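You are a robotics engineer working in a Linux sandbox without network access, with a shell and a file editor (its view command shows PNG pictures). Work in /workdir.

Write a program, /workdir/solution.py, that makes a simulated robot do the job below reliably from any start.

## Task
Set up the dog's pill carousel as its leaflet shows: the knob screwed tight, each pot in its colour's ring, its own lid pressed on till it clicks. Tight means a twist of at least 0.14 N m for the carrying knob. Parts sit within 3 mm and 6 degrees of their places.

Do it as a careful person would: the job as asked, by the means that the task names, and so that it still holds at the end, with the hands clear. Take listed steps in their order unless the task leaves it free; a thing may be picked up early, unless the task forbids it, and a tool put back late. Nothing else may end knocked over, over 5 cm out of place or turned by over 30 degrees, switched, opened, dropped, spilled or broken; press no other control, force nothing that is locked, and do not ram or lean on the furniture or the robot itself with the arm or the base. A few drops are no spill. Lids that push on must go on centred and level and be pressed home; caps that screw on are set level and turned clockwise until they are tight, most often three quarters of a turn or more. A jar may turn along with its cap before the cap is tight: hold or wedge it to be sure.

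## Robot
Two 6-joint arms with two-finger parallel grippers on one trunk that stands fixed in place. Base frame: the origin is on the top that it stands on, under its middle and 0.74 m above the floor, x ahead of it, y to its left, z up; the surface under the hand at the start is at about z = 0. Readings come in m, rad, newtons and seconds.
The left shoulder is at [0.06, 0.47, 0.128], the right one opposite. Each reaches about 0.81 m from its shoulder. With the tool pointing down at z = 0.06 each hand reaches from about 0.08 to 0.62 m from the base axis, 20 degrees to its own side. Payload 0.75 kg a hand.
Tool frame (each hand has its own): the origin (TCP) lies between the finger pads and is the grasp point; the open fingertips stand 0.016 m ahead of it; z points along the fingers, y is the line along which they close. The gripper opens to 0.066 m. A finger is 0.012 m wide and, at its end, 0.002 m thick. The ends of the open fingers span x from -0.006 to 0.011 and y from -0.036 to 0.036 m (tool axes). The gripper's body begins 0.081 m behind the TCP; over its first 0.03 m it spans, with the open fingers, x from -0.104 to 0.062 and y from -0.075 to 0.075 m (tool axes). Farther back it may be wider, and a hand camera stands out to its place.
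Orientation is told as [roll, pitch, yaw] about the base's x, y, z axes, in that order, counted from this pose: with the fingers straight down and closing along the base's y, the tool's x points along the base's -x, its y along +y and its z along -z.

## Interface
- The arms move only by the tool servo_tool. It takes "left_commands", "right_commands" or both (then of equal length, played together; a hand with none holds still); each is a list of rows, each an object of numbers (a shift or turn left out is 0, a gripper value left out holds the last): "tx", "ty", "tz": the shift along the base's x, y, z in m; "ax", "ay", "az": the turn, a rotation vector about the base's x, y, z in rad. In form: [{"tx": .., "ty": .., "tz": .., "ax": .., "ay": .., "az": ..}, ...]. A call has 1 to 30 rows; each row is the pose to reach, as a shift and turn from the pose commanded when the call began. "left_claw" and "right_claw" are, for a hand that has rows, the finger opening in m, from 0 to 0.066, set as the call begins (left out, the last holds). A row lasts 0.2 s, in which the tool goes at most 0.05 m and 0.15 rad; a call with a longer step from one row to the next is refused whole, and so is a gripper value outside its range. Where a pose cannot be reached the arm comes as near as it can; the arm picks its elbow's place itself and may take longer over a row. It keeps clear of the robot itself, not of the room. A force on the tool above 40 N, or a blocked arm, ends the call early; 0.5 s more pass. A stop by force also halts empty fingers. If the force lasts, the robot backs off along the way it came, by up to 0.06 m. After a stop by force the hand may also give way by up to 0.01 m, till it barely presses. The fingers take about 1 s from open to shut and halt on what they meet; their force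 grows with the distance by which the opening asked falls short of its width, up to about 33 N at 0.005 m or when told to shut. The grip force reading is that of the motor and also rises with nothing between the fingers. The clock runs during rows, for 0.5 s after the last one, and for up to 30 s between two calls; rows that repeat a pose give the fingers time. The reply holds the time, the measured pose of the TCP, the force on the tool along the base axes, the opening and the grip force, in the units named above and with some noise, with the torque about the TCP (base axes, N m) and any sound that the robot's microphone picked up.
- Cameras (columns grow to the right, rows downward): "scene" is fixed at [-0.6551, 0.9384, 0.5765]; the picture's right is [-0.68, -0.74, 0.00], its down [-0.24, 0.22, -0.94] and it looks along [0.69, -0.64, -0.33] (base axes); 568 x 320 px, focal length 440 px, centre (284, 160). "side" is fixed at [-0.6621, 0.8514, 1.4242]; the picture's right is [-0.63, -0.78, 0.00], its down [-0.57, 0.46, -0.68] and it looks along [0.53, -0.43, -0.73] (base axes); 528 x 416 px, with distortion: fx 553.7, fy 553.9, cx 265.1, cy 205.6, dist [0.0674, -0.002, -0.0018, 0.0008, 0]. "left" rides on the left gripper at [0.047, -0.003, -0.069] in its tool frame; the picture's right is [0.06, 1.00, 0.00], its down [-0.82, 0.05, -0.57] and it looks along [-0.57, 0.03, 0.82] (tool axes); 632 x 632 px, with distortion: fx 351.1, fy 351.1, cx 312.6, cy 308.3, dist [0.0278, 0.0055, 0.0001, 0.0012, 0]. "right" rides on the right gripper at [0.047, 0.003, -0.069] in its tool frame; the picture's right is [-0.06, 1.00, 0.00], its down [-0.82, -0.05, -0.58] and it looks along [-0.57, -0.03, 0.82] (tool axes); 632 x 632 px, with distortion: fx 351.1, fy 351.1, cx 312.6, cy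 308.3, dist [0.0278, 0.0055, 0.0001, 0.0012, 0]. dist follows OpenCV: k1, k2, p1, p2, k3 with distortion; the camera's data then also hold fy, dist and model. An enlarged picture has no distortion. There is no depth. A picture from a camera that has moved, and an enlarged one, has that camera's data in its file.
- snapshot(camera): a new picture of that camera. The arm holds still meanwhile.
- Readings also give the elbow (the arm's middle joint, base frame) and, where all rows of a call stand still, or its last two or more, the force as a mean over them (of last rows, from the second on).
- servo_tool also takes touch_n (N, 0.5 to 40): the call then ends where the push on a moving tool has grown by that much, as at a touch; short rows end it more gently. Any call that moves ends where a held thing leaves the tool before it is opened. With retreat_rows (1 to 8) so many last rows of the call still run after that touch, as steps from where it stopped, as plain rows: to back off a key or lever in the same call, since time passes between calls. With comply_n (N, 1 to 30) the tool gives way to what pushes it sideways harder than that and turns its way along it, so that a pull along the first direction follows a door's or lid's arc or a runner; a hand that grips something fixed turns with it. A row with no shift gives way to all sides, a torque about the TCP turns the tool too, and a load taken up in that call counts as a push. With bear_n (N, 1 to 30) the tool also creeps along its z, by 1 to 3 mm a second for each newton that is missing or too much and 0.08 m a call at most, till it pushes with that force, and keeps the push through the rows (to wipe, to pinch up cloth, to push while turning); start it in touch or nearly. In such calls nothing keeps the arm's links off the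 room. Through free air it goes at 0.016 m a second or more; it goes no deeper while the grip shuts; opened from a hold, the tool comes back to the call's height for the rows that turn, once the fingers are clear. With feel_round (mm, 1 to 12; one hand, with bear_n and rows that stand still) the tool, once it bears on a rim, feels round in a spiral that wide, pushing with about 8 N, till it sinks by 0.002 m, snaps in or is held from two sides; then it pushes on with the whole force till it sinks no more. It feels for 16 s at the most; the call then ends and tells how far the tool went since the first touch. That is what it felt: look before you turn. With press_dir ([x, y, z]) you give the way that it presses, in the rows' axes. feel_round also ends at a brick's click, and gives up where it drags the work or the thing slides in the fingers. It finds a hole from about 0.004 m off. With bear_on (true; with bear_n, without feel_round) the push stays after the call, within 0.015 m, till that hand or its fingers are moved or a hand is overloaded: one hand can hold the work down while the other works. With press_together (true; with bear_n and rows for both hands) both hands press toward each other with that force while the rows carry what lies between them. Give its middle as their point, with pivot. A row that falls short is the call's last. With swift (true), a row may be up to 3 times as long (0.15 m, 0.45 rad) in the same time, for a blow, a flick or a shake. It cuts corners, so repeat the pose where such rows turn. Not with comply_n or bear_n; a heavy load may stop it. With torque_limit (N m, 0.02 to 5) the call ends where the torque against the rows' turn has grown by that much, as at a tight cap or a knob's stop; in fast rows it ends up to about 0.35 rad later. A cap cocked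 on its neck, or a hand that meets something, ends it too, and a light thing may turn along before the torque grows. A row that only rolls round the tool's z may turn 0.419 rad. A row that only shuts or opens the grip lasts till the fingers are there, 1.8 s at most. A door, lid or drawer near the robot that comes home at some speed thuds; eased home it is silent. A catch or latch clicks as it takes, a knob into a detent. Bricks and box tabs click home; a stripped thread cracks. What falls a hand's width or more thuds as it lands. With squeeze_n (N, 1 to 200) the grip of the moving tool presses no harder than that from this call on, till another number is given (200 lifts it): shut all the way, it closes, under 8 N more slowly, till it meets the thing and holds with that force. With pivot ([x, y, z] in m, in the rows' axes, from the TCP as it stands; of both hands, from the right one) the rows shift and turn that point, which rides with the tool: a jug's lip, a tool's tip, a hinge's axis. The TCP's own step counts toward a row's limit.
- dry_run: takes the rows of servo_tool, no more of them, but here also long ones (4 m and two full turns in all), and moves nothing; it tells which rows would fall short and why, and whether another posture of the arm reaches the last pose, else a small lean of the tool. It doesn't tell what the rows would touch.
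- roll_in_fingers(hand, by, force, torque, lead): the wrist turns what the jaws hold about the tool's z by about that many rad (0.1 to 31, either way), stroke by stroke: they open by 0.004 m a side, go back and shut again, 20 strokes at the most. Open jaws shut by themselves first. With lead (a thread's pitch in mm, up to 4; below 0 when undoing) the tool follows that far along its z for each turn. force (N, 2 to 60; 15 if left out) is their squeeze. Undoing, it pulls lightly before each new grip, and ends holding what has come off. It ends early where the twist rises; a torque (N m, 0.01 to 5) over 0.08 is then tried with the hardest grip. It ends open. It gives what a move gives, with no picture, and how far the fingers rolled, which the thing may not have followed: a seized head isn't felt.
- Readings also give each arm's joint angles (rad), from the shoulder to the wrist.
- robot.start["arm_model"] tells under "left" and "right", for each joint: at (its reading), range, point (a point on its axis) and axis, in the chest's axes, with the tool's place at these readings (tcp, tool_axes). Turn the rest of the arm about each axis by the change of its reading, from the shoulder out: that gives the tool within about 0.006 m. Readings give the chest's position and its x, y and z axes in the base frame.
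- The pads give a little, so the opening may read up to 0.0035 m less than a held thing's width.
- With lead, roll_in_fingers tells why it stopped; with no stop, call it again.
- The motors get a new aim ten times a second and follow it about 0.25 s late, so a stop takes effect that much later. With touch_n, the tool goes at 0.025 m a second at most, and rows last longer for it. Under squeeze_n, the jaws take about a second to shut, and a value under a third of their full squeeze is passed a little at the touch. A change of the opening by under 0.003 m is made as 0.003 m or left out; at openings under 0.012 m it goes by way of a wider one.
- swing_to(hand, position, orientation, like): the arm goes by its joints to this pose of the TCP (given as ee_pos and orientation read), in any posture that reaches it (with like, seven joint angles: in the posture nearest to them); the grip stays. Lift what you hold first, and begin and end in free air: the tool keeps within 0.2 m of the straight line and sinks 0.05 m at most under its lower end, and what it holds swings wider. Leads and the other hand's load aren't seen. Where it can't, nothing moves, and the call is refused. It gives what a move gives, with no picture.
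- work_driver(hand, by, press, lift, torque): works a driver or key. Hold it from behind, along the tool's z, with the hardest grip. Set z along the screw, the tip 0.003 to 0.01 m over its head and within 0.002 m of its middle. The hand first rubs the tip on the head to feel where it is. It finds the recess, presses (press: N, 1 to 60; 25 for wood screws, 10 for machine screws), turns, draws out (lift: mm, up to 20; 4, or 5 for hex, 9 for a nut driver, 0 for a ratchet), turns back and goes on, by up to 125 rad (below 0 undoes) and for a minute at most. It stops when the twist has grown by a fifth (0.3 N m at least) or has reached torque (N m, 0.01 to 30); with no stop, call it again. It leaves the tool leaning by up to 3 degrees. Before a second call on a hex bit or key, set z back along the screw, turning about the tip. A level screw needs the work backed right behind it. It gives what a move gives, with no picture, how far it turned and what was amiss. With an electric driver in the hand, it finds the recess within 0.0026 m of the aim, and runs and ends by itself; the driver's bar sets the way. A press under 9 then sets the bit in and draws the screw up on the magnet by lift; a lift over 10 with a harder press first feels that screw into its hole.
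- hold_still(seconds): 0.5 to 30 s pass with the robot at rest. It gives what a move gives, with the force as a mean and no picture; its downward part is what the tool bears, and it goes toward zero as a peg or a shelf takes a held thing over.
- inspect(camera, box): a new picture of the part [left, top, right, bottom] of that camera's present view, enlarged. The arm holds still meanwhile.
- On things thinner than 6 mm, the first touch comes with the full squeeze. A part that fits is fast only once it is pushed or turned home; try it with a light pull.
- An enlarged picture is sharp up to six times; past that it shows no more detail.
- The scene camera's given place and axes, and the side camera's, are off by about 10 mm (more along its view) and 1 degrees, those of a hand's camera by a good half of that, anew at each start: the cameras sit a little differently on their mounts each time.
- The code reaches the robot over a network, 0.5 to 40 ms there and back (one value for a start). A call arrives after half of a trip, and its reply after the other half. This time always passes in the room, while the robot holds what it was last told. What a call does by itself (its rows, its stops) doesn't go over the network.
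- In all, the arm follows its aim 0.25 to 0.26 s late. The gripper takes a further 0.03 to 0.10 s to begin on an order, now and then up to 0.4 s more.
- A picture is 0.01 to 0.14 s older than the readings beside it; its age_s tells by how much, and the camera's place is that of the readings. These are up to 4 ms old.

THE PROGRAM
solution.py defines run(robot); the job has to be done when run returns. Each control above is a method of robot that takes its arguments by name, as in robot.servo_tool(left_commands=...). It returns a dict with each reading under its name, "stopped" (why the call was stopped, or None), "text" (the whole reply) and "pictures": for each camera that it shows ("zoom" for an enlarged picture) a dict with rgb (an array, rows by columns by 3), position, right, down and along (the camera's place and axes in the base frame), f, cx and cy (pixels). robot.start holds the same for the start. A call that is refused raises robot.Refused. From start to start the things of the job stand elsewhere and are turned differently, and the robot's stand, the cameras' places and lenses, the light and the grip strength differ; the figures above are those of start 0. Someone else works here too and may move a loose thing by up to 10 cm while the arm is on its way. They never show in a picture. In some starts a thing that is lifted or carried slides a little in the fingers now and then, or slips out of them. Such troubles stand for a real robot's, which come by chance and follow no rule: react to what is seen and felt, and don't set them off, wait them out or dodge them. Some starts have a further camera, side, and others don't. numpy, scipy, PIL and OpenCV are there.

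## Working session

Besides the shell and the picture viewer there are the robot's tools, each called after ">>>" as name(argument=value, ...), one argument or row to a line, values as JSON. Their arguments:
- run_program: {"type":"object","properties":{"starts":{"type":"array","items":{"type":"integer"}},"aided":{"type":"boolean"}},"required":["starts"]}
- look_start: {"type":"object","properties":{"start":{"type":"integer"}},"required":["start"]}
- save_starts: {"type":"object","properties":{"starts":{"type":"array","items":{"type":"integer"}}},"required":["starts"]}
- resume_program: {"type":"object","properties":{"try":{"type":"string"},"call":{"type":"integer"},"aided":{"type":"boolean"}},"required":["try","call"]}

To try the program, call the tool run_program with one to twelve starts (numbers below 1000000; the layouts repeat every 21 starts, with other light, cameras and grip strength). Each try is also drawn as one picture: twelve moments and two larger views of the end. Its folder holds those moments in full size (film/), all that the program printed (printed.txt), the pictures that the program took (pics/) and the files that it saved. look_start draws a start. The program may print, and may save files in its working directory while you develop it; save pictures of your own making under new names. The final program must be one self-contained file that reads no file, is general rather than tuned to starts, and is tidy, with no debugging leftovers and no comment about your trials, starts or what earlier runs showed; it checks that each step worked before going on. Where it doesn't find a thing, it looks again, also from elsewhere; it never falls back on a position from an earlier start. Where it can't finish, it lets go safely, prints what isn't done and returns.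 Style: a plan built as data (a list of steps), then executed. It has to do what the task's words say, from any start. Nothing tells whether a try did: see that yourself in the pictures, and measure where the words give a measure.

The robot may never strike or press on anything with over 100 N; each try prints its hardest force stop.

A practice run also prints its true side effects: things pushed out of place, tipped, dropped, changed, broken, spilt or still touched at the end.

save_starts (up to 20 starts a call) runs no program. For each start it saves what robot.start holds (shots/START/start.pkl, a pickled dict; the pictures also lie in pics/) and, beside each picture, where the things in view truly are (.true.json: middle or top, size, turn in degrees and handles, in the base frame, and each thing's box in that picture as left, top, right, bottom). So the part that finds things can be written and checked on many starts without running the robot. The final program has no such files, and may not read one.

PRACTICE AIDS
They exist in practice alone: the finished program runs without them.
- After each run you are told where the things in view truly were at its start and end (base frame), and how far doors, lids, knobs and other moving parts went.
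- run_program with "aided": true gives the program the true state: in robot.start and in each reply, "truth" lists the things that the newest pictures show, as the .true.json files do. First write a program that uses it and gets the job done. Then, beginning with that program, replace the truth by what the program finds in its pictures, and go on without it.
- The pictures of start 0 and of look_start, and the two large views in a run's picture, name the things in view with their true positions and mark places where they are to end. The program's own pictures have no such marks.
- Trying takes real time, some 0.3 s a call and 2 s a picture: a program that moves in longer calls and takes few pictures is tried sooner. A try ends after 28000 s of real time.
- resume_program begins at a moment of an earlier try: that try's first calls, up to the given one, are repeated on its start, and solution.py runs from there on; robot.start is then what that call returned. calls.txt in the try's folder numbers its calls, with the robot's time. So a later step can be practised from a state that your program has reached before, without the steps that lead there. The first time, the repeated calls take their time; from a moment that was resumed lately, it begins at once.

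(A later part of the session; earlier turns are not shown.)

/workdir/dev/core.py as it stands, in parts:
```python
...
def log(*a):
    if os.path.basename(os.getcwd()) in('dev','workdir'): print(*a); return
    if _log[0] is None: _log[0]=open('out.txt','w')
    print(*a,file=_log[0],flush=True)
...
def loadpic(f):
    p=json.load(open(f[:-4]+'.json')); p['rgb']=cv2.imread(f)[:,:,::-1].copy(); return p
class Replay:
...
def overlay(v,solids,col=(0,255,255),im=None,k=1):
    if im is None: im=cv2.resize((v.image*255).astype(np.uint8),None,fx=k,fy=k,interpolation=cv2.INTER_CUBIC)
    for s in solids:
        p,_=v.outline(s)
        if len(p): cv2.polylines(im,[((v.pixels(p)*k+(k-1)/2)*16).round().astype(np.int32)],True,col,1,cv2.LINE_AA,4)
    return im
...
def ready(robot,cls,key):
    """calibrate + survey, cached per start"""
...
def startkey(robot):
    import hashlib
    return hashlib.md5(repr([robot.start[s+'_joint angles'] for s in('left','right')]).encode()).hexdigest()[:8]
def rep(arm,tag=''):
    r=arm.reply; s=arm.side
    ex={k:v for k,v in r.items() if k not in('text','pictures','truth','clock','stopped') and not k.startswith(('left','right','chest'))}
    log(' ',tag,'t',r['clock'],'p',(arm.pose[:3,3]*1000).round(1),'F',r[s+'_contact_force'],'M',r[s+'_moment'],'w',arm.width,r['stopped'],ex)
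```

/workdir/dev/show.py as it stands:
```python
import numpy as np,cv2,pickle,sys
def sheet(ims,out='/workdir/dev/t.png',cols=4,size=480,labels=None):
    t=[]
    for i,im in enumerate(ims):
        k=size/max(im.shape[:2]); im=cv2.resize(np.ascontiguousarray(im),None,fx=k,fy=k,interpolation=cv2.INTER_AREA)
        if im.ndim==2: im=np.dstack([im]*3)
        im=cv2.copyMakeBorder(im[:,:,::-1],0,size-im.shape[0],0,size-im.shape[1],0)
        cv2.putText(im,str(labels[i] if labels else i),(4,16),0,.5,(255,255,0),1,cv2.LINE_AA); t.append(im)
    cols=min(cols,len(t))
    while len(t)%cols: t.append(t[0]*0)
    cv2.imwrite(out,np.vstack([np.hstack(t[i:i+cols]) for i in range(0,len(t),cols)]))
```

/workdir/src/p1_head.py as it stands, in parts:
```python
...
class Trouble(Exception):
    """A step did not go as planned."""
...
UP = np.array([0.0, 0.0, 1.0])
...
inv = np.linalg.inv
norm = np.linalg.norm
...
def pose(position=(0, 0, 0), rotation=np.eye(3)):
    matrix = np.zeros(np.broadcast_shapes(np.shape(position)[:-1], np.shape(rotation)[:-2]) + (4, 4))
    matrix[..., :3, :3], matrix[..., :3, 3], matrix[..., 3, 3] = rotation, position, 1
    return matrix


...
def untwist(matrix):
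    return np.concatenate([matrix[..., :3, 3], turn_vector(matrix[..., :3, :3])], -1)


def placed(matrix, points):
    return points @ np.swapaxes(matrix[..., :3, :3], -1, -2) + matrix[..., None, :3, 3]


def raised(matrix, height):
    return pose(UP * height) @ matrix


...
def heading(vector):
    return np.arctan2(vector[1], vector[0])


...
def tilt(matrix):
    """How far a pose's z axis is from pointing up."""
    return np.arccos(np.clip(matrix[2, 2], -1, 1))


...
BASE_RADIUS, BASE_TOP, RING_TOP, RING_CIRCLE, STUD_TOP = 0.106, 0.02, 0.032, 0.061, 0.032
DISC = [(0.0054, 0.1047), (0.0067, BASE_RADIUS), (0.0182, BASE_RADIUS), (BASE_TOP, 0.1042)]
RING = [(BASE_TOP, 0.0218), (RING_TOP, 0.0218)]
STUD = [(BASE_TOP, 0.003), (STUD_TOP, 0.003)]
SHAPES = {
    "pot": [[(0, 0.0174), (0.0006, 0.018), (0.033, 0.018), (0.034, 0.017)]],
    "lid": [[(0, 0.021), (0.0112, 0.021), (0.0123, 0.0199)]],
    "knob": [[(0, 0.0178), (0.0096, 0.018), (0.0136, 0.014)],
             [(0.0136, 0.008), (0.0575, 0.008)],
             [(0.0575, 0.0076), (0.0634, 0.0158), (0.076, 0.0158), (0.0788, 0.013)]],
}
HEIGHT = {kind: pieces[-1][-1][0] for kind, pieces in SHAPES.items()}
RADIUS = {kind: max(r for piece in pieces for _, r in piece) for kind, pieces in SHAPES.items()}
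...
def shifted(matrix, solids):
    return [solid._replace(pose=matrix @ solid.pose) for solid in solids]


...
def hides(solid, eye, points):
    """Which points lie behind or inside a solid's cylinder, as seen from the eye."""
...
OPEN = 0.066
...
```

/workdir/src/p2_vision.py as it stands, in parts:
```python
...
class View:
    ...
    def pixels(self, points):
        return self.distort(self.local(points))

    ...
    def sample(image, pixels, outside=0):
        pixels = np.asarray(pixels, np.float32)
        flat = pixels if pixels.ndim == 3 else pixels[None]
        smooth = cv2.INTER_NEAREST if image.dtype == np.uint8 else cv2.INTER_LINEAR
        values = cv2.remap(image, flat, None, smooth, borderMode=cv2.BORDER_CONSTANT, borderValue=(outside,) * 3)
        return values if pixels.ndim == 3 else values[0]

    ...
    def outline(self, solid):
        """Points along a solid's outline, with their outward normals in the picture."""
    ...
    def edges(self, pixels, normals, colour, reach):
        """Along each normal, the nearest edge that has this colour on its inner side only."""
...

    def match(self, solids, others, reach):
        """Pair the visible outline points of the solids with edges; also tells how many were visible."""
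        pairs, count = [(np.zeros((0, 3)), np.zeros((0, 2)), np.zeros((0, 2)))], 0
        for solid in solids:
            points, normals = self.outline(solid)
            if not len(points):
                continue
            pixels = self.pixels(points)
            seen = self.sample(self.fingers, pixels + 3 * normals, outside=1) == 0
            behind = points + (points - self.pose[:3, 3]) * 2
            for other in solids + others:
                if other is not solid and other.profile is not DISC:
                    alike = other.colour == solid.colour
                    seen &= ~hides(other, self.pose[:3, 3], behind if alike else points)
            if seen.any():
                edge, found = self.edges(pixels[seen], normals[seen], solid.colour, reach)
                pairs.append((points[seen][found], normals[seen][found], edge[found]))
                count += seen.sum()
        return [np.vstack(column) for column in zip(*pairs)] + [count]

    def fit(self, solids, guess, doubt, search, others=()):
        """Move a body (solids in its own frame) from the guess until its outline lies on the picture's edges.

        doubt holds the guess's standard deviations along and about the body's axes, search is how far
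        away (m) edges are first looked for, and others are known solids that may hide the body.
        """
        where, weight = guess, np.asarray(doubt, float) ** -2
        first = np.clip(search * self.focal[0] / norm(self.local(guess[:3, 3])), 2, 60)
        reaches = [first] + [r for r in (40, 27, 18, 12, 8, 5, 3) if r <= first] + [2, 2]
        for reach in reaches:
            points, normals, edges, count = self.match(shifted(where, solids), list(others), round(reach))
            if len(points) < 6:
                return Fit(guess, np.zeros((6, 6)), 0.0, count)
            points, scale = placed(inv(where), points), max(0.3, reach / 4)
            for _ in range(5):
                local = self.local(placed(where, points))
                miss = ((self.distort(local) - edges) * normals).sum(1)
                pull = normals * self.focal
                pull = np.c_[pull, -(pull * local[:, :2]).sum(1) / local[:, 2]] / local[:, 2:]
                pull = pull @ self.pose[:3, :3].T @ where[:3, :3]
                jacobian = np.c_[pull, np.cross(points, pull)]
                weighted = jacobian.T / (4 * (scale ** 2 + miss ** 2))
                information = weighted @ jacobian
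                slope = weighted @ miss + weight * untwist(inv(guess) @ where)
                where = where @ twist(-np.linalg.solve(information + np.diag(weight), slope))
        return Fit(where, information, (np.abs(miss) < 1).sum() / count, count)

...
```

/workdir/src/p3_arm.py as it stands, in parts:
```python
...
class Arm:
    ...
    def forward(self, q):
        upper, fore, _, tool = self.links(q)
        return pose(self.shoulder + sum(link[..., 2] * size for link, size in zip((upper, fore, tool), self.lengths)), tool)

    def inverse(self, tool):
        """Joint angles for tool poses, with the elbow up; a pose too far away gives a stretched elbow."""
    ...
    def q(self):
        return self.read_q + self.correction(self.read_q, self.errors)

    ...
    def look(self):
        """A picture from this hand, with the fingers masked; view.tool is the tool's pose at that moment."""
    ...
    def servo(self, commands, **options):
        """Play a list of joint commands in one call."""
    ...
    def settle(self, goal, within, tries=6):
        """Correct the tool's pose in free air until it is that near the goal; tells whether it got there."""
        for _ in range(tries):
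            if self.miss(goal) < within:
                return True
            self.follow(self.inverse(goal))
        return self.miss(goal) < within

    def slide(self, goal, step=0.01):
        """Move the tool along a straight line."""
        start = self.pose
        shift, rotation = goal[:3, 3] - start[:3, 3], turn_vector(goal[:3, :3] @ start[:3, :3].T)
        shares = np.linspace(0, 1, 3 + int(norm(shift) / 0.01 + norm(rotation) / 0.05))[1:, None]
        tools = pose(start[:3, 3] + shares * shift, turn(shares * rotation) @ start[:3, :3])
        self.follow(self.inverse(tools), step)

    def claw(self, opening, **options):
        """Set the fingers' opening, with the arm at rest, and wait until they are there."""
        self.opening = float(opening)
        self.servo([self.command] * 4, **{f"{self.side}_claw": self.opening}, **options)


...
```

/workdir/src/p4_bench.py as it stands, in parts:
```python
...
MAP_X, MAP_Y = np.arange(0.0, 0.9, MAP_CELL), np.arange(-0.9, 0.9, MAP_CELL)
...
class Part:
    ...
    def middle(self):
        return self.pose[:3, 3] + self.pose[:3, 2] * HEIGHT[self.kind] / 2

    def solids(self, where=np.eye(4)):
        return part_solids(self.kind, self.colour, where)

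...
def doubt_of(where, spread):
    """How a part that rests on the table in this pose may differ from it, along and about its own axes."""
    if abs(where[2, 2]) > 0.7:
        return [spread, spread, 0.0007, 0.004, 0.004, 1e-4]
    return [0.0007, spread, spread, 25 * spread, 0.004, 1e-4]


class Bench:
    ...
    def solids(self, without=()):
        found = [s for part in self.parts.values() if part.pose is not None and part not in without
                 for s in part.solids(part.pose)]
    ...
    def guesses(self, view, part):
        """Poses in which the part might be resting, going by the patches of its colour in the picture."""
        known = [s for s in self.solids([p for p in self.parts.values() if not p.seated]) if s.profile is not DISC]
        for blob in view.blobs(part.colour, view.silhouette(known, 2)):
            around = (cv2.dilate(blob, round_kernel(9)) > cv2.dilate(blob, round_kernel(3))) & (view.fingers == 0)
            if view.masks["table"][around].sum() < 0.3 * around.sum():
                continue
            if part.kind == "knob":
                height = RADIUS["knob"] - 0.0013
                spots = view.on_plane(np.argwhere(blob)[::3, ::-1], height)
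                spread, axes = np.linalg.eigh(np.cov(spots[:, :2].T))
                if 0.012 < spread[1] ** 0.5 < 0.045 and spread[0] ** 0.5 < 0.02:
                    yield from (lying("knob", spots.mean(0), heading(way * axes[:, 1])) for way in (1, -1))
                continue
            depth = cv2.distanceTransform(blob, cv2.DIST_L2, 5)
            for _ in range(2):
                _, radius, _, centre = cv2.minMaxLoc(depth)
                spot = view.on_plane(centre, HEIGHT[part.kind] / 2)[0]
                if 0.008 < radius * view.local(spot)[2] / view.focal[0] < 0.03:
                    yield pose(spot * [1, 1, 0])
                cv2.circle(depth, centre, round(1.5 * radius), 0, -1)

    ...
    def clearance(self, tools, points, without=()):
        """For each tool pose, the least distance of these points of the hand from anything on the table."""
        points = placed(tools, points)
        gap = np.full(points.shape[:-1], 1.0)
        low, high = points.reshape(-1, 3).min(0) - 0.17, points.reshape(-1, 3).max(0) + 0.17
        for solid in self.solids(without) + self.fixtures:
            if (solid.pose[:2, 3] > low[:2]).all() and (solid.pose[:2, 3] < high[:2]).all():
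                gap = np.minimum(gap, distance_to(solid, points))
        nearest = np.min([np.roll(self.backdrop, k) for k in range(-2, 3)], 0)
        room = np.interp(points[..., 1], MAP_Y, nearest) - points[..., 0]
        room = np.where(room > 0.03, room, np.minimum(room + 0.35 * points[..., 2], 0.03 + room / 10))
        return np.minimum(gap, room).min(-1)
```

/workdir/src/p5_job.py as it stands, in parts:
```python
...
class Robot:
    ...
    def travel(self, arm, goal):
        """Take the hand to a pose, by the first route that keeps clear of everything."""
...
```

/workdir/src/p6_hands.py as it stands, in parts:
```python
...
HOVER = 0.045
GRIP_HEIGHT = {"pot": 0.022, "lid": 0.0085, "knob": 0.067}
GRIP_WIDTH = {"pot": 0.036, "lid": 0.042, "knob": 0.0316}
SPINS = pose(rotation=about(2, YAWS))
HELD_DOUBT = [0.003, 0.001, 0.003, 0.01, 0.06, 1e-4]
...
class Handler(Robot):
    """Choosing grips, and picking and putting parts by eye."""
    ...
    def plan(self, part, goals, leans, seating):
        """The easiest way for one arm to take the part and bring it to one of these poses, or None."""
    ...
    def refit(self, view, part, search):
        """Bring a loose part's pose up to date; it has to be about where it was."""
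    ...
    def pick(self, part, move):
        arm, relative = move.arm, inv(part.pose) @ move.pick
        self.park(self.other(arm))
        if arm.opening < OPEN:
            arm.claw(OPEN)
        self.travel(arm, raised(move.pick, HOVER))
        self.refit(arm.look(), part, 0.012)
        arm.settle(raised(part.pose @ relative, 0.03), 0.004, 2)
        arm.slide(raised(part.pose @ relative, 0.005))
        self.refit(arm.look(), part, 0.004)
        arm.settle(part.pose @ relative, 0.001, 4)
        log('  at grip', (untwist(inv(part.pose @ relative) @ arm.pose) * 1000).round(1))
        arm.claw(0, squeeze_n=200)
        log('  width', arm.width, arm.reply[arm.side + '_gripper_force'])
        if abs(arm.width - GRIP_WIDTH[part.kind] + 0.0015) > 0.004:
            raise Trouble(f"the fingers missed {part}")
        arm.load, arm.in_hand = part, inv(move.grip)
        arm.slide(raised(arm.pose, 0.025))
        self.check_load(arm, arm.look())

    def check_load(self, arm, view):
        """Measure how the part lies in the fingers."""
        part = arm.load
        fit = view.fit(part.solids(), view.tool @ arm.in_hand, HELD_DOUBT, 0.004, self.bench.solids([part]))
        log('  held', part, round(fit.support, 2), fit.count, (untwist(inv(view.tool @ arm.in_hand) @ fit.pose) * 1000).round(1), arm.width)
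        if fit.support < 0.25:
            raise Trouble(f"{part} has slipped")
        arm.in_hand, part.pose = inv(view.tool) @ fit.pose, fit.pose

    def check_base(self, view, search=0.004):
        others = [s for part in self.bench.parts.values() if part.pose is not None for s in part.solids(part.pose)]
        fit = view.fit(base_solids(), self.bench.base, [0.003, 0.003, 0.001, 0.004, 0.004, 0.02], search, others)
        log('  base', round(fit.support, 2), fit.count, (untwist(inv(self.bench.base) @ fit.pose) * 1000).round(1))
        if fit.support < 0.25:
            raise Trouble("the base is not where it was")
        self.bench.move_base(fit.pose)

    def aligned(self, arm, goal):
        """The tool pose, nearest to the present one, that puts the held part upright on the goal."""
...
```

View /workdir/dev/t.png

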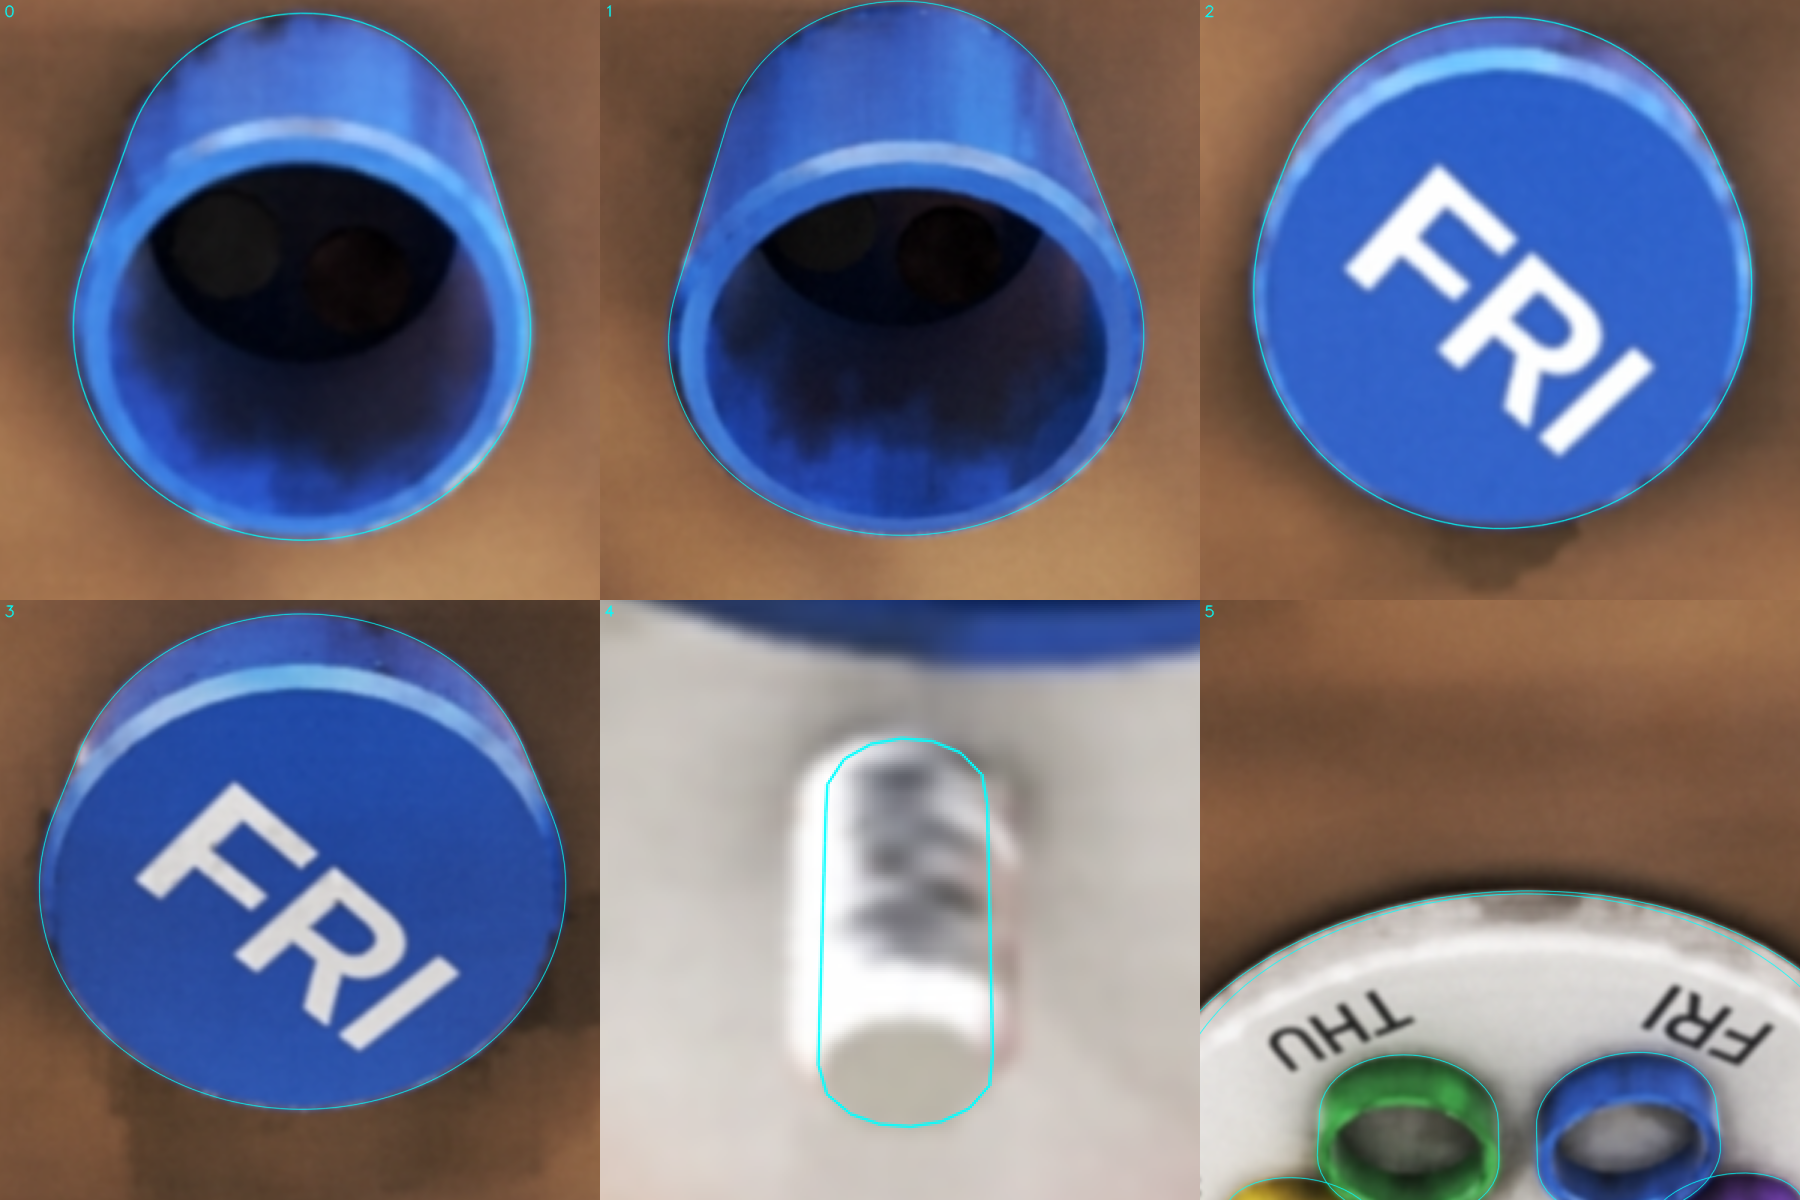

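```bash
cd /workdir; rm dev/cache_*; python - <<'E'
p='src/p1_head.py'; s=open(p).read()
s=s.replace('STUD = [(BASE_TOP, 0.003), (STUD_TOP, 0.003)]\n','')
s=s.replace('"lid": [[(0, 0.021), (0.0112, 0.021), (0.0123, 0.0199)]]','"lid": [[(0, 0.0212), (0.011, 0.0212), (0.0121, 0.0201)]]')
open(p,'w').write(s)
p='src/p4_bench.py'; s=open(p).read()
s=s.replace('''        room = np.interp(points[..., 1], MAP_Y, nearest) - points[..., 0]
        room = np.where(room > 0.03, room, np.minimum(room + 0.35 * points[..., 2], 0.03 + room / 10))
        return np.minimum(gap, room).min(-1)
''','''        limit = np.minimum(np.interp(points[..., 1], MAP_Y, nearest) + 0.35 * points[..., 2], max(nearest.max(), 0.6))
        return np.minimum(gap, limit - points[..., 0]).min(-1)

    def free_spots(self, part, shoulders):
        """Upright poses for the part on open table near it, well within reach from these shoulders."""
        spots = np.stack(np.meshgrid(np.arange(0.08, 0.5, 0.03), np.arange(-0.6, 0.6, 0.03), [0.0]), -1).reshape(-1, 3)
        reach = norm((spots[:, None] - shoulders)[..., :2], axis=2)
        room = self.clearance(pose(spots), np.array([UP * 0.01]), [part])
        cost = (norm(spots - part.middle, axis=1) + 10 * np.maximum(0.07 - room, 0)
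                + 10 * np.maximum(np.abs(reach - 0.38) - 0.14, 0).max(1))
        cost[room < RADIUS[part.kind] + 0.012] = np.inf
        chosen = []
        while len(chosen) < 6 and np.isfinite(cost.min()):
            chosen.append(spots[cost.argmin()])
            cost[norm(spots - chosen[-1], axis=1) < 0.05] = np.inf
        return pose(np.reshape(chosen, (-1, 3)))
''')
open(p,'w').write(s)
p='src/p3_arm.py'; s=open(p).read()
s=s.replace('''    def claw(self''','''    def shove(self, shift, **options):
        """Shift the command slowly by this much, with no correction: for going into contact."""
        shares = np.linspace(0, 1, 2 + int(norm(shift) / 0.003))[1:, None]
        rows = self.inverse(pose(shares * shift) @ self.forward(self.command))
        return self.servo([*rows, rows[-1]], **options)

    def claw(self''')
open(p,'w').write(s)
p='src/p6_hands.py'; s=open(p).read()
s=s.replace('''        arm.load, arm.in_hand = part, inv(move.grip)
        arm.slide(raised(arm.pose, 0.025))
''','''        view = arm.look()
        self.refit(view, part, 0.003)
        arm.load, arm.in_hand = part, inv(view.tool) @ part.pose
        arm.slide(raised(arm.pose, 0.025))
''')
a=s.index('        fit = view.fit(part.solids(), view.tool @ arm.in_hand, HELD'); b=s.index('    def check_base')
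s=s[:a]+'''        guess, others = view.tool @ arm.in_hand, self.bench.solids([part])
        fit = view.fit(part.solids(), guess, [1e-4] * 3 + [1e-3] * 3, 0.0005, others)
        loose = view.fit(part.solids(), guess, HELD_DOUBT, 0.004, others)
        log('  held', part, round(fit.support, 2), round(loose.support, 2), fit.count, (untwist(inv(guess) @ loose.pose) * 1000).round(1), arm.width)
        if loose.support > fit.support + 0.25:
            fit = loose
            arm.in_hand = inv(view.tool) @ fit.pose
        if fit.support < 0.25 and fit.count > 20:
            raise Trouble(f"{part} has slipped")
        part.pose = view.tool @ arm.in_hand

'''+s[b:]
s+='''
    def let_go(self, arm, opening):
        part, arm.load = arm.load, None
        part.pose = arm.pose @ arm.in_hand
        arm.claw(opening)
        arm.slide(raised(arm.pose, HOVER))

    def set_down(self, move):
        """Stand the held part on the table."""
        arm, part = move.arm, move.arm.load
        spot = pose((move.put @ inv(move.grip))[:3, 3])
        self.travel(arm, raised(move.put, 0.03))
        self.check_load(arm, arm.look())
        goal = self.aligned(arm, spot)
        arm.settle(raised(goal, 0.005), 0.0015)
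        log('  over', (untwist(inv(goal) @ arm.pose) * 1000).round(1))
        arm.shove(UP * (goal[2, 3] - arm.pose[2, 3] - 0.003))
        log('  down', (untwist(inv(goal) @ arm.pose) * 1000).round(1))
        self.let_go(arm, OPEN)
        part.pose = pose(part.pose[:3, 3] * [1, 1, 0])
'''
s=s.replace('"lid": 0.042,','"lid": 0.0424,')
open(p,'w').write(s)
E
cat > solution.py <<'E'
import sys; sys.path.insert(0,'/workdir/dev')
from core import *
def run(robot):
    R=ready(robot,Handler,startkey(robot)); B=R.bench
    part=B.parts['knob','grey']
    leans=sorted([(s*l,3*abs(l-.85)) for l in np.arange(.65,1.45,.1) for s in(1,-1)],key=lambda t:t[1])
    t=time.time(); mv=R.plan(part,B.free_spots(part,[R.arms[1].shoulder]),leans,False); arm=mv.arm
    log(part,arm.side,round(mv.cost,2),time.time()-t,arm.inverse(mv.pick).round(2),arm.inverse(mv.put).round(2),mv.put[:3,3].round(3),mv.grip[:3,2].round(2))
    R.pick(part,mv); R.set_down(mv)
    mv=R.plan(part,(B.base@part.seat)[None],[(0,0)],True); arm=mv.arm
    R.pick(part,mv); top=STUD_TOP-BASE_TOP
    R.travel(arm,raised(mv.put,top+.02))
    for h in(.008,.003,.002):
        v=arm.look(); R.check_load(arm,v); R.check_base(v)
        g=raised(R.aligned(arm,B.base@part.seat),top+h); log('  miss',((arm.pose-g)[:3,3]*1000).round(1)); arm.settle(g,.0008,4)
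    def rel():
        v=arm.look(); R.check_load(arm,v); R.check_base(v); log('  rel',(untwist(inv(B.base@part.seat)@part.pose)[:3]*1000).round(1),round(tilt(part.pose),3),'base yaw',round(heading(B.base[:3,0]),3),'q5',arm.q[5].round(2))
    rel()
    for k in range(5): arm.shove(UP*-.004); rep(arm,'down')
    rel()
    pickle.dump((R.bench,arm.errors,arm.in_hand),open('/workdir/dev/knob_state.pkl','wb'))
    for k in range(4):
        arm.reply=robot.roll_in_fingers(hand=arm.side,by=3.0,force=20,torque=.2,lead=1.25); rep(arm,'roll'); log(arm.reply['text'][:500]); rel()
E
```

```text
(no output)
```

>>> run_program(
  starts=[0],
)

```text
start 0: the program crashed; ended at 194 s after 89 calls; force stops 0; side effects: none; picture: runs/013_start0/film.png
truly, at the start (base frame, m): pill carousel base middle [0.252, -0.151, 0.016], turned -93.0 degrees; day pot middle [0.236, 0.285, 0.017], turned 14.0 degrees; day pot middle [0.263, 0.2, 0.017], turned -167.0 degrees; day pot middle [0.032, 0.223, 0.017], turned 60.0 degrees; day pot middle [0.407, -0.103, 0.017], turned -164.0 degrees; day pot middle [0.259, 0.044, 0.017], turned 150.0 degrees; day pot middle [0.438, -0.019, 0.017], turned -23.0 degrees; day pot middle [0.164, 0.183, 0.017], turned 11.0 degrees; day lid middle [0.181, -0.355, 0.006], turned 73.0 degrees; day lid middle [0.427, -0.189, 0.006], turned 170.0 degrees; day lid middle [0.06, -0.212, 0.006], turned -166.0 degrees; day lid middle [0.373, -0.481, 0.006], turned 68.0 degrees; day lid middle [0.34, -0.397, 0.006], turned 53.0 degrees; day lid middle [0.204, -0.512, 0.006], turned -53.0 degrees; day lid middle [0.251, -0.378, 0.006], turned -178.0 degrees; carrying knob middle [0.54, -0.395, 0.017], turned -124.0 degrees
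truly, at the end (base frame, m): pill carousel base middle [0.252, -0.151, 0.016], turned -93.0 degrees; day pot middle [0.236, 0.285, 0.017], turned 14.0 degrees; day pot middle [0.263, 0.2, 0.017], turned -167.0 degrees; day pot middle [0.032, 0.223, 0.017], turned 60.0 degrees; day pot middle [0.407, -0.103, 0.017], turned -164.0 degrees; day pot middle [0.259, 0.044, 0.017], turned 150.0 degrees; day pot middle [0.438, -0.019, 0.017], turned -23.0 degrees; day pot middle [0.164, 0.183, 0.017], turned 11.0 degrees; day lid middle [0.181, -0.355, 0.006], turned 73.0 degrees; day lid middle [0.427, -0.189, 0.006], turned 170.0 degrees; day lid middle [0.06, -0.212, 0.006], turned -166.0 degrees; day lid middle [0.373, -0.481, 0.006], turned 68.0 degrees; day lid middle [0.34, -0.397, 0.006], turned 53.0 degrees; day lid middle [0.204, -0.512, 0.006], turned -53.0 degrees; day lid middle [0.251, -0.378, 0.006], turned -178.0 degrees; carrying knob middle [0.54, -0.395, 0.017], turned -124.0 degrees
Traceback (most recent call last):
  File "solution.py", line 9, in run
    R.pick(part,mv); R.set_down(mv)
    ~~~~~~^^^^^^^^^
  File "/workdir/src/p6_hands.py", line 74, in pick
    self.refit(arm.look(), part, 0.004)
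    ~~~~~~~~~~^^^^^^^^^^^^^^^^^^^^^^^^^
  File "/workdir/src/p6_hands.py", line 61, in refit
    raise Trouble(f"{part} is not where it was")
core.Trouble: the knob is not where it was
```

```bash
cd /workdir; cat runs/013_start0/out.txt | cut -c1-700
```

```text
agree [-0.00696959 -0.00099028] 0.07412057957014923
[ 0.2493 -0.1504  0.    ] [('the red pot', [0.234, 0.286, 0.017]), ('the orange pot', [0.26, 0.2, 0.017]), ('the yellow pot', [0.029, 0.223, 0.017]), ('the green pot', [0.404, -0.103, 0.017]), ('the blue pot', [0.255, 0.044, 0.017]), ('the purple pot', [0.435, -0.019, 0.017]), ('the pink pot', [0.161, 0.184, 0.017]), ('the red lid', [0.179, -0.354, 0.006]), ('the orange lid', [0.424, -0.188, 0.006]), ('the yellow lid', [0.057, -0.211, 0.006]), ('the green lid', [0.372, -0.481, 0.006]), ('the blue lid', [0.337, -0.396, 0.006]), ('the purple lid', [0.202, -0.512, 0.006]), ('the pink lid', [0.248, -0.377, 0.006]), ('the knob', [0.539, -0.393, 0.017])]
the knob right 0.08 0.04340171813964844 [-0.17  0.6   1.74  1.11  0.77 -1.96] [0.22 0.91 1.05 0.32 1.98 0.4 ] [ 0.419 -0.332  0.072] [-0.75  0.   -0.66]
  refit the knob 0.59 189 [1.6 0.6 0.7 1.5 2.5 0. ]
  refit the knob 0.34 155 [-0.2 -0.4 -2.8 -3.   1.3  0. ]
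```

```bash
cd /workdir; ls dev/cache_*; cat > /tmp/a.py <<'E'
import sys; sys.path.insert(0,'/workdir/dev')
from core import *
from show import sheet
d='/workdir/runs/013_start0'
r=Replay(0); R=Handler(r); A=R.arms[1]
errs,R.bench=pickle.load(open(glob.glob('/workdir/dev/cache_*')[0],'rb')); A.errors=errs[1]; A.calibrated=True
part=R.bench.parts['knob','grey']; ims=[]
for f in sorted(glob.glob(d+'/pics/*right.png'))[-2:]:
    r.pic=loadpic(f); v=A.look(); fit=v.fit(part.solids(),part.pose,doubt_of(part.pose,.005),.008); part.pose=fit.pose; print(fit.support,fit.pose[:3,3])
    k=4; im=overlay(v,part.solids(fit.pose),k=k)
    pts,n,e,c=v.match(part.solids(fit.pose),[],4)
    for q in e: cv2.circle(im,tuple((q*k+1.5).round().astype(int).tolist()),2,(255,0,0),-1)
    u=(v.pixels(part.middle[None])[0]*k).astype(int); h=130*k; im=cv2.copyMakeBorder(im,h,h,h,h,0); ims.append(im[u[1]:u[1]+2*h,u[0]:u[0]+2*h])
sheet(ims,cols=2,size=800)
E
python /tmp/a.py
```

```text
dev/cache_a1fb8993.pkl
0.6084656084656085 [ 0.56043579 -0.36131362  0.01994951]
0.36129032258064514 [ 0.56228914 -0.35928161  0.0198182 ]
```

View /workdir/dev/t.png

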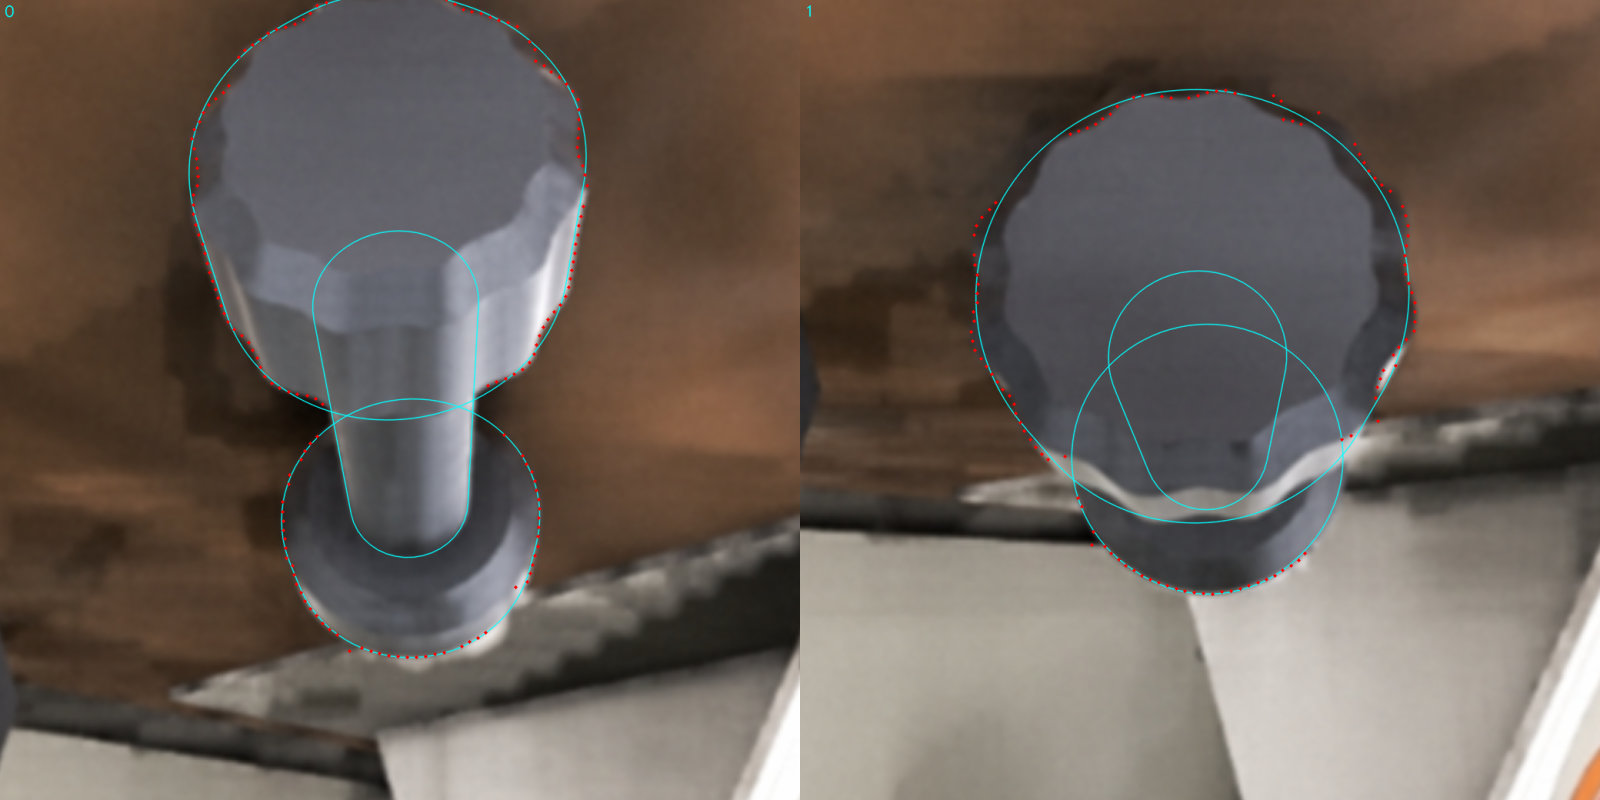

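```bash
cd /workdir; python - <<'E'
p='src/p1_head.py'; s=open(p).read()
s=s.replace('''SHAPES = {
''','''FLUTED_HEAD = [(0.0575, 0.0076), (0.0634, 0.0158), (0.076, 0.0158), (0.0788, 0.013)]
SHAPES = {
''').replace('''    "knob": [[(0, 0.0178), (0.0096, 0.018), (0.0136, 0.014)],
             [(0.0136, 0.008), (0.0575, 0.008)],
             [(0.0575, 0.0076), (0.0634, 0.0158), (0.076, 0.0158), (0.0788, 0.013)]],
''','''    "knob": [[(0, 0.0178), (0.0096, 0.018), (0.0136, 0.014)], [(0.0136, 0.008), (0.0575, 0.008)], FLUTED_HEAD],
''')
open(p,'w').write(s)
p='src/p2_vision.py'; s=open(p).read()
a=s.index('    def match('); b=s.index('    def fit(')
s=s[:a]+'''    def match(self, solids, others, reach):
        """Pair the visible outline points of the solids with edges.

        Returns the points, their normals, the edges, how many pixels off they may be, and how many were visible.
        """
        pairs, count = [(np.zeros((0, 3)), np.zeros((0, 2)), np.zeros((0, 2)), np.zeros(0))], 0
        for solid in solids:
            points, normals = self.outline(solid)
            if not len(points):
                continue
            pixels = self.pixels(points)
            seen = self.sample(self.fingers, pixels + 3 * normals, outside=1) == 0
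            behind = points + (points - self.pose[:3, 3]) * 2
            for other in solids + others:
                if other is not solid and other.profile != DISC:
                    alike = other.colour == solid.colour
                    seen &= ~hides(other, self.pose[:3, 3], behind if alike else points)
            if seen.any():
                rough = 0.0007 if solid.profile == FLUTED_HEAD else 0.00025
                leeway = max(1, rough * self.focal[0] / norm(points.mean(0) - self.pose[:3, 3]))
                edge, found = self.edges(pixels[seen], normals[seen], solid.colour, round(reach + leeway - 1))
                pairs.append((points[seen][found], normals[seen][found], edge[found], np.full(found.sum(), leeway)))
                count += seen.sum()
        return [np.concatenate(column) for column in zip(*pairs)] + [count]

'''+s[b:]
s=s.replace("points, normals, edges, count = self.match(shifted(where, solids), list(others), round(reach))","points, normals, edges, leeway, count = self.match(shifted(where, solids), list(others), reach)")
s=s.replace("points, scale = placed(inv(where), points), max(0.3, reach / 4)","points, scale = placed(inv(where), points), np.maximum(leeway / 2, reach / 4)")
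s=s.replace("(np.abs(miss) < 1).sum() / count","(np.abs(miss) < leeway).sum() / count")
open(p,'w').write(s)
p='src/p4_bench.py'; s=open(p).read()
s=s.replace("if s.profile is not DISC","if s.profile != DISC")
open(p,'w').write(s)
E
sed -i 's/leans=sorted(\[(s\*l,3\*abs(l-.85))/leans=sorted([(s*l,2*abs(l-.95)+.4*(s>0))/' solution.py
```

```text
(no output)
```

>>> run_program(
  starts=[0],
)

```text
start 0: the program crashed; ended at 82 s after 53 calls; force stops 0; side effects: none; picture: runs/014_start0/film.png
truly, at the start (base frame, m): pill carousel base middle [0.252, -0.151, 0.016], turned -93.0 degrees; day pot middle [0.236, 0.285, 0.017], turned 14.0 degrees; day pot middle [0.263, 0.2, 0.017], turned -167.0 degrees; day pot middle [0.032, 0.223, 0.017], turned 60.0 degrees; day pot middle [0.407, -0.103, 0.017], turned -164.0 degrees; day pot middle [0.259, 0.044, 0.017], turned 150.0 degrees; day pot middle [0.438, -0.019, 0.017], turned -23.0 degrees; day pot middle [0.164, 0.183, 0.017], turned 11.0 degrees; day lid middle [0.181, -0.355, 0.006], turned 73.0 degrees; day lid middle [0.427, -0.189, 0.006], turned 170.0 degrees; day lid middle [0.06, -0.212, 0.006], turned -166.0 degrees; day lid middle [0.373, -0.481, 0.006], turned 68.0 degrees; day lid middle [0.34, -0.397, 0.006], turned 53.0 degrees; day lid middle [0.204, -0.512, 0.006], turned -53.0 degrees; day lid middle [0.251, -0.378, 0.006], turned -178.0 degrees; carrying knob middle [0.54, -0.395, 0.017], turned -124.0 degrees
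truly, at the end (base frame, m): pill carousel base middle [0.252, -0.151, 0.016], turned -93.0 degrees; day pot middle [0.236, 0.285, 0.017], turned 14.0 degrees; day pot middle [0.263, 0.2, 0.017], turned -167.0 degrees; day pot middle [0.032, 0.223, 0.017], turned 60.0 degrees; day pot middle [0.407, -0.103, 0.017], turned -164.0 degrees; day pot middle [0.259, 0.044, 0.017], turned 150.0 degrees; day pot middle [0.438, -0.019, 0.017], turned -23.0 degrees; day pot middle [0.164, 0.183, 0.017], turned 11.0 degrees; day lid middle [0.181, -0.355, 0.006], turned 73.0 degrees; day lid middle [0.427, -0.189, 0.006], turned 170.0 degrees; day lid middle [0.06, -0.212, 0.006], turned -166.0 degrees; day lid middle [0.373, -0.481, 0.006], turned 68.0 degrees; day lid middle [0.34, -0.397, 0.006], turned 53.0 degrees; day lid middle [0.204, -0.512, 0.006], turned -53.0 degrees; day lid middle [0.251, -0.378, 0.006], turned -178.0 degrees; carrying knob middle [0.252, -0.151, 0.067], turned 157.0 degrees
Traceback (most recent call last):
  File "solution.py", line 23, in run
    arm.reply=robot.roll_in_fingers(hand=arm.side,by=3.0,force=20,torque=.2,lead=1.25); rep(arm,'roll'); log(arm.reply['text'][:500]); rel()
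                                                                                                                                       ~~~^^
  File "solution.py", line 17, in rel
    v=arm.look(); R.check_load(arm,v); R.check_base(v); log('  rel',(untwist(inv(B.base@part.seat)@part.pose)[:3]*1000).round(1),round(tilt(part.pose),3),'base yaw',round(heading(B.base[:3,0]),3),'q5',arm.q[5].round(2))
                  ~~~~~~~~~~~~^^^^^^^
  File "/workdir/src/p6_hands.py", line 98, in check_load
    raise Trouble(f"{part} has slipped")
core.Trouble: the knob has slipped
```

```bash
cd /workdir; cat runs/014_start0/out.txt | cut -c1-700
```

```text
the knob right 0.35 0.06347155570983887 [-0.1   0.59  1.67  0.76  0.74  1.54] [-0.1   0.65  1.63  1.11  1.31 -2.25] [ 0.47  -0.337  0.074] [ 0.87  0.   -0.5 ]
  refit the knob 0.96 252 [ 2.1  0.8  0.6  1.1  1.6 -0. ]
  refit the knob 0.9 282 [-0.  -0.5  0.1 -0.4  1.5 -0. ]
  at grip [-0.2 -0.7  0.4  1.4 -0.9 -0.4]
  width 0.0297 32.6
  refit the knob 0.84 217 [ -0.1   0.1  -0.2 -16.3   1.2   0. ]
  held the knob 0.84 0.87 218 [ 0.1 -0.   0.  -1.5 -8.8  0. ] 0.0297
  held the knob 0.8 0.83 219 [-0.3  0.  -0.1  2.3 -6.8 -0. ] 0.0297
  over [-4.7 -0.9 -3.1  2.1  0.9 -3.5]
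  down [-0.7 -0.9 -0.5  6.5 -0.7 -8.4]
  refit the knob 0.89 122 [-1.7  2.   0.3 -0.6  0.3 -0. ]
  refit the knob 0.98 179 [ 0.3 -0.1  0.8 -1.  -1.1 -0. ]
  at grip [ 0.6  0.  -0.6  1.1 -1.   1.9]
  width 0.0297 32.9
  refit the knob 0.9 123 [-0.1  0.8  0.1 -1.2 -0.6 -0. ]
  held the knob 0.94 0.94 123 [-0.  -0.   0.1 -2.4 -0.9 -0. ] 0.0297
  held the knob 0.54 0.57 123 [ 0.2  0.  -0.1  2.6 -4.1 -0. ] 0.0297
  base 0.79 695 [-0.2  0.2 -0.1  3.5  1.4 -0.2]
  miss [ 1.8  3.  21.1]
  held the knob 0.5 0.52 123 [  0.5   0.1   0.1   2.8 -11.    0. ] 0.0297
  base 0.75 745 [0.2 0.1 0.4 1.3 0.6 0.3]
  miss [0.3 0.2 3.6]
  held the knob 0.49 0.51 123 [  0.6   0.1   0.2   0.8 -15.1  -0. ] 0.0297
  base 0.78 753 [-0.1 -0.3 -0.2 -0.2  0.3 -0. ]
  miss [0.2 0.3 1.6]
  held the knob 0.49 0.52 123 [  0.7   0.1   0.2   1.  -15.9  -0. ] 0.0297
  base 0.77 756 [ 0.1  0.2  0.  -0.3 -0.5  0.3]
  rel [-1.3 -0.  14.2] 0.007 base yaw -1.617 q5 0.04
  down t 58.3 p [ 250.6 -148.7  106.8] F [0.6, 0.5, 1.5] M [-0.03, 0.03, 0.02] w 0.0297 None {}
  down t 59.4 p [ 250.7 -149.6  103.1] F [-0.1, -0.4, 7.0] M [-0.07, 0.14, 0.0] w 0.0297 None {}
  down t 60.5 p [ 250.7 -149.6  103.1] F [-0.9, -3.3, 14.6] M [-0.18, 0.24, 0.02] w 0.0297 None {}
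  down t 61.6 p [ 250.7 -149.6  103.1] F [-3.0, -6.5, 18.7] M [-0.25, 0.16, 0.02] w 0.0297 None {}
  down t 62.7 p [ 250.8 -149.6  103. ] F [-5.1, -7.7, 25.1] M [-0.27, 0.19, 0.04] w 0.0297 None {}
  held the knob 0.5 0.5 123 [-0.3  0.2  0.   2.3  2.6  0. ] 0.0297
  base 0.76 771 [-0.3 -0.1 -0.1 -0.  -0.  -0.3]
  rel [-0.9  0.5  7.5] 0.017 base yaw -1.618 q5 0.04
  roll t 81.6 p [ 250.7 -150.3   92.4] F [0.4, -1.3, 0.3] M [0.0, 0.03, 0.06] w 0.046 None {'fingers rolled': 3.002, 'strokes': 3}
clock: 81.6
left_ee_pos: [0.3109, 0.4693, 0.2366]
left_orientation: [-0.023, -0.005, 0.019]
left_contact_force: [0.1, -0.1, -0.3]
left_mean force: [0.09, 0.04, 0.02]
left_moment: [-0.01, -0.01, 0.01]
left_grip_width: 0.066
left_gripper_force: 0.1
left_joint angles: [-0.014, -0.36, 0.0, 1.909, 0.023, 1.588, 0.003]
left_elbow: [0.0101, 0.4689, 0.4298]
right_ee_pos: [0.2526, -0.1493, 0.0922]
right_orientation: [-0.021, 0.0, 0.07]
right_contact_force: [0.4, -1.3, 0.3]
right_mean force: [-0.57, -1.64
  held the knob 0.13 0.28 194 [  1.   -0.1   7.6  -0.4 -10.8   0. ] 0.046
```

```bash
cd /workdir; tail -14 runs/014_start0/calls.txt; ls runs/014_start0/pics | grep png | tail -4; python - <<'E'
import sys; sys.path.insert(0,'dev')
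from show import *
import glob,os
fs=sorted(glob.glob('runs/014_start0/pics/*right.png'))[1:]
fs=[fs[i] for i in (0,2,4,7,9,12,13,14)]
sheet([cv2.imread(f)[:,:,::-1] for f in fs],cols=4,size=400,labels=[os.path.basename(f) for f in fs])
E
```

```text
40 54.2 s servo_tool
41 54.2 s snapshot
42 55.2 s servo_tool
43 56.1 s servo_tool
44 57.1 s servo_tool
45 57.1 s snapshot
46 58.3 s servo_tool
47 59.4 s servo_tool
48 60.5 s servo_tool
49 61.6 s servo_tool
50 62.7 s servo_tool
51 62.7 s snapshot
52 81.6 s roll_in_fingers
53 81.6 s snapshot
049_right.png
053_right.png
060_right.png
063_right.png
```

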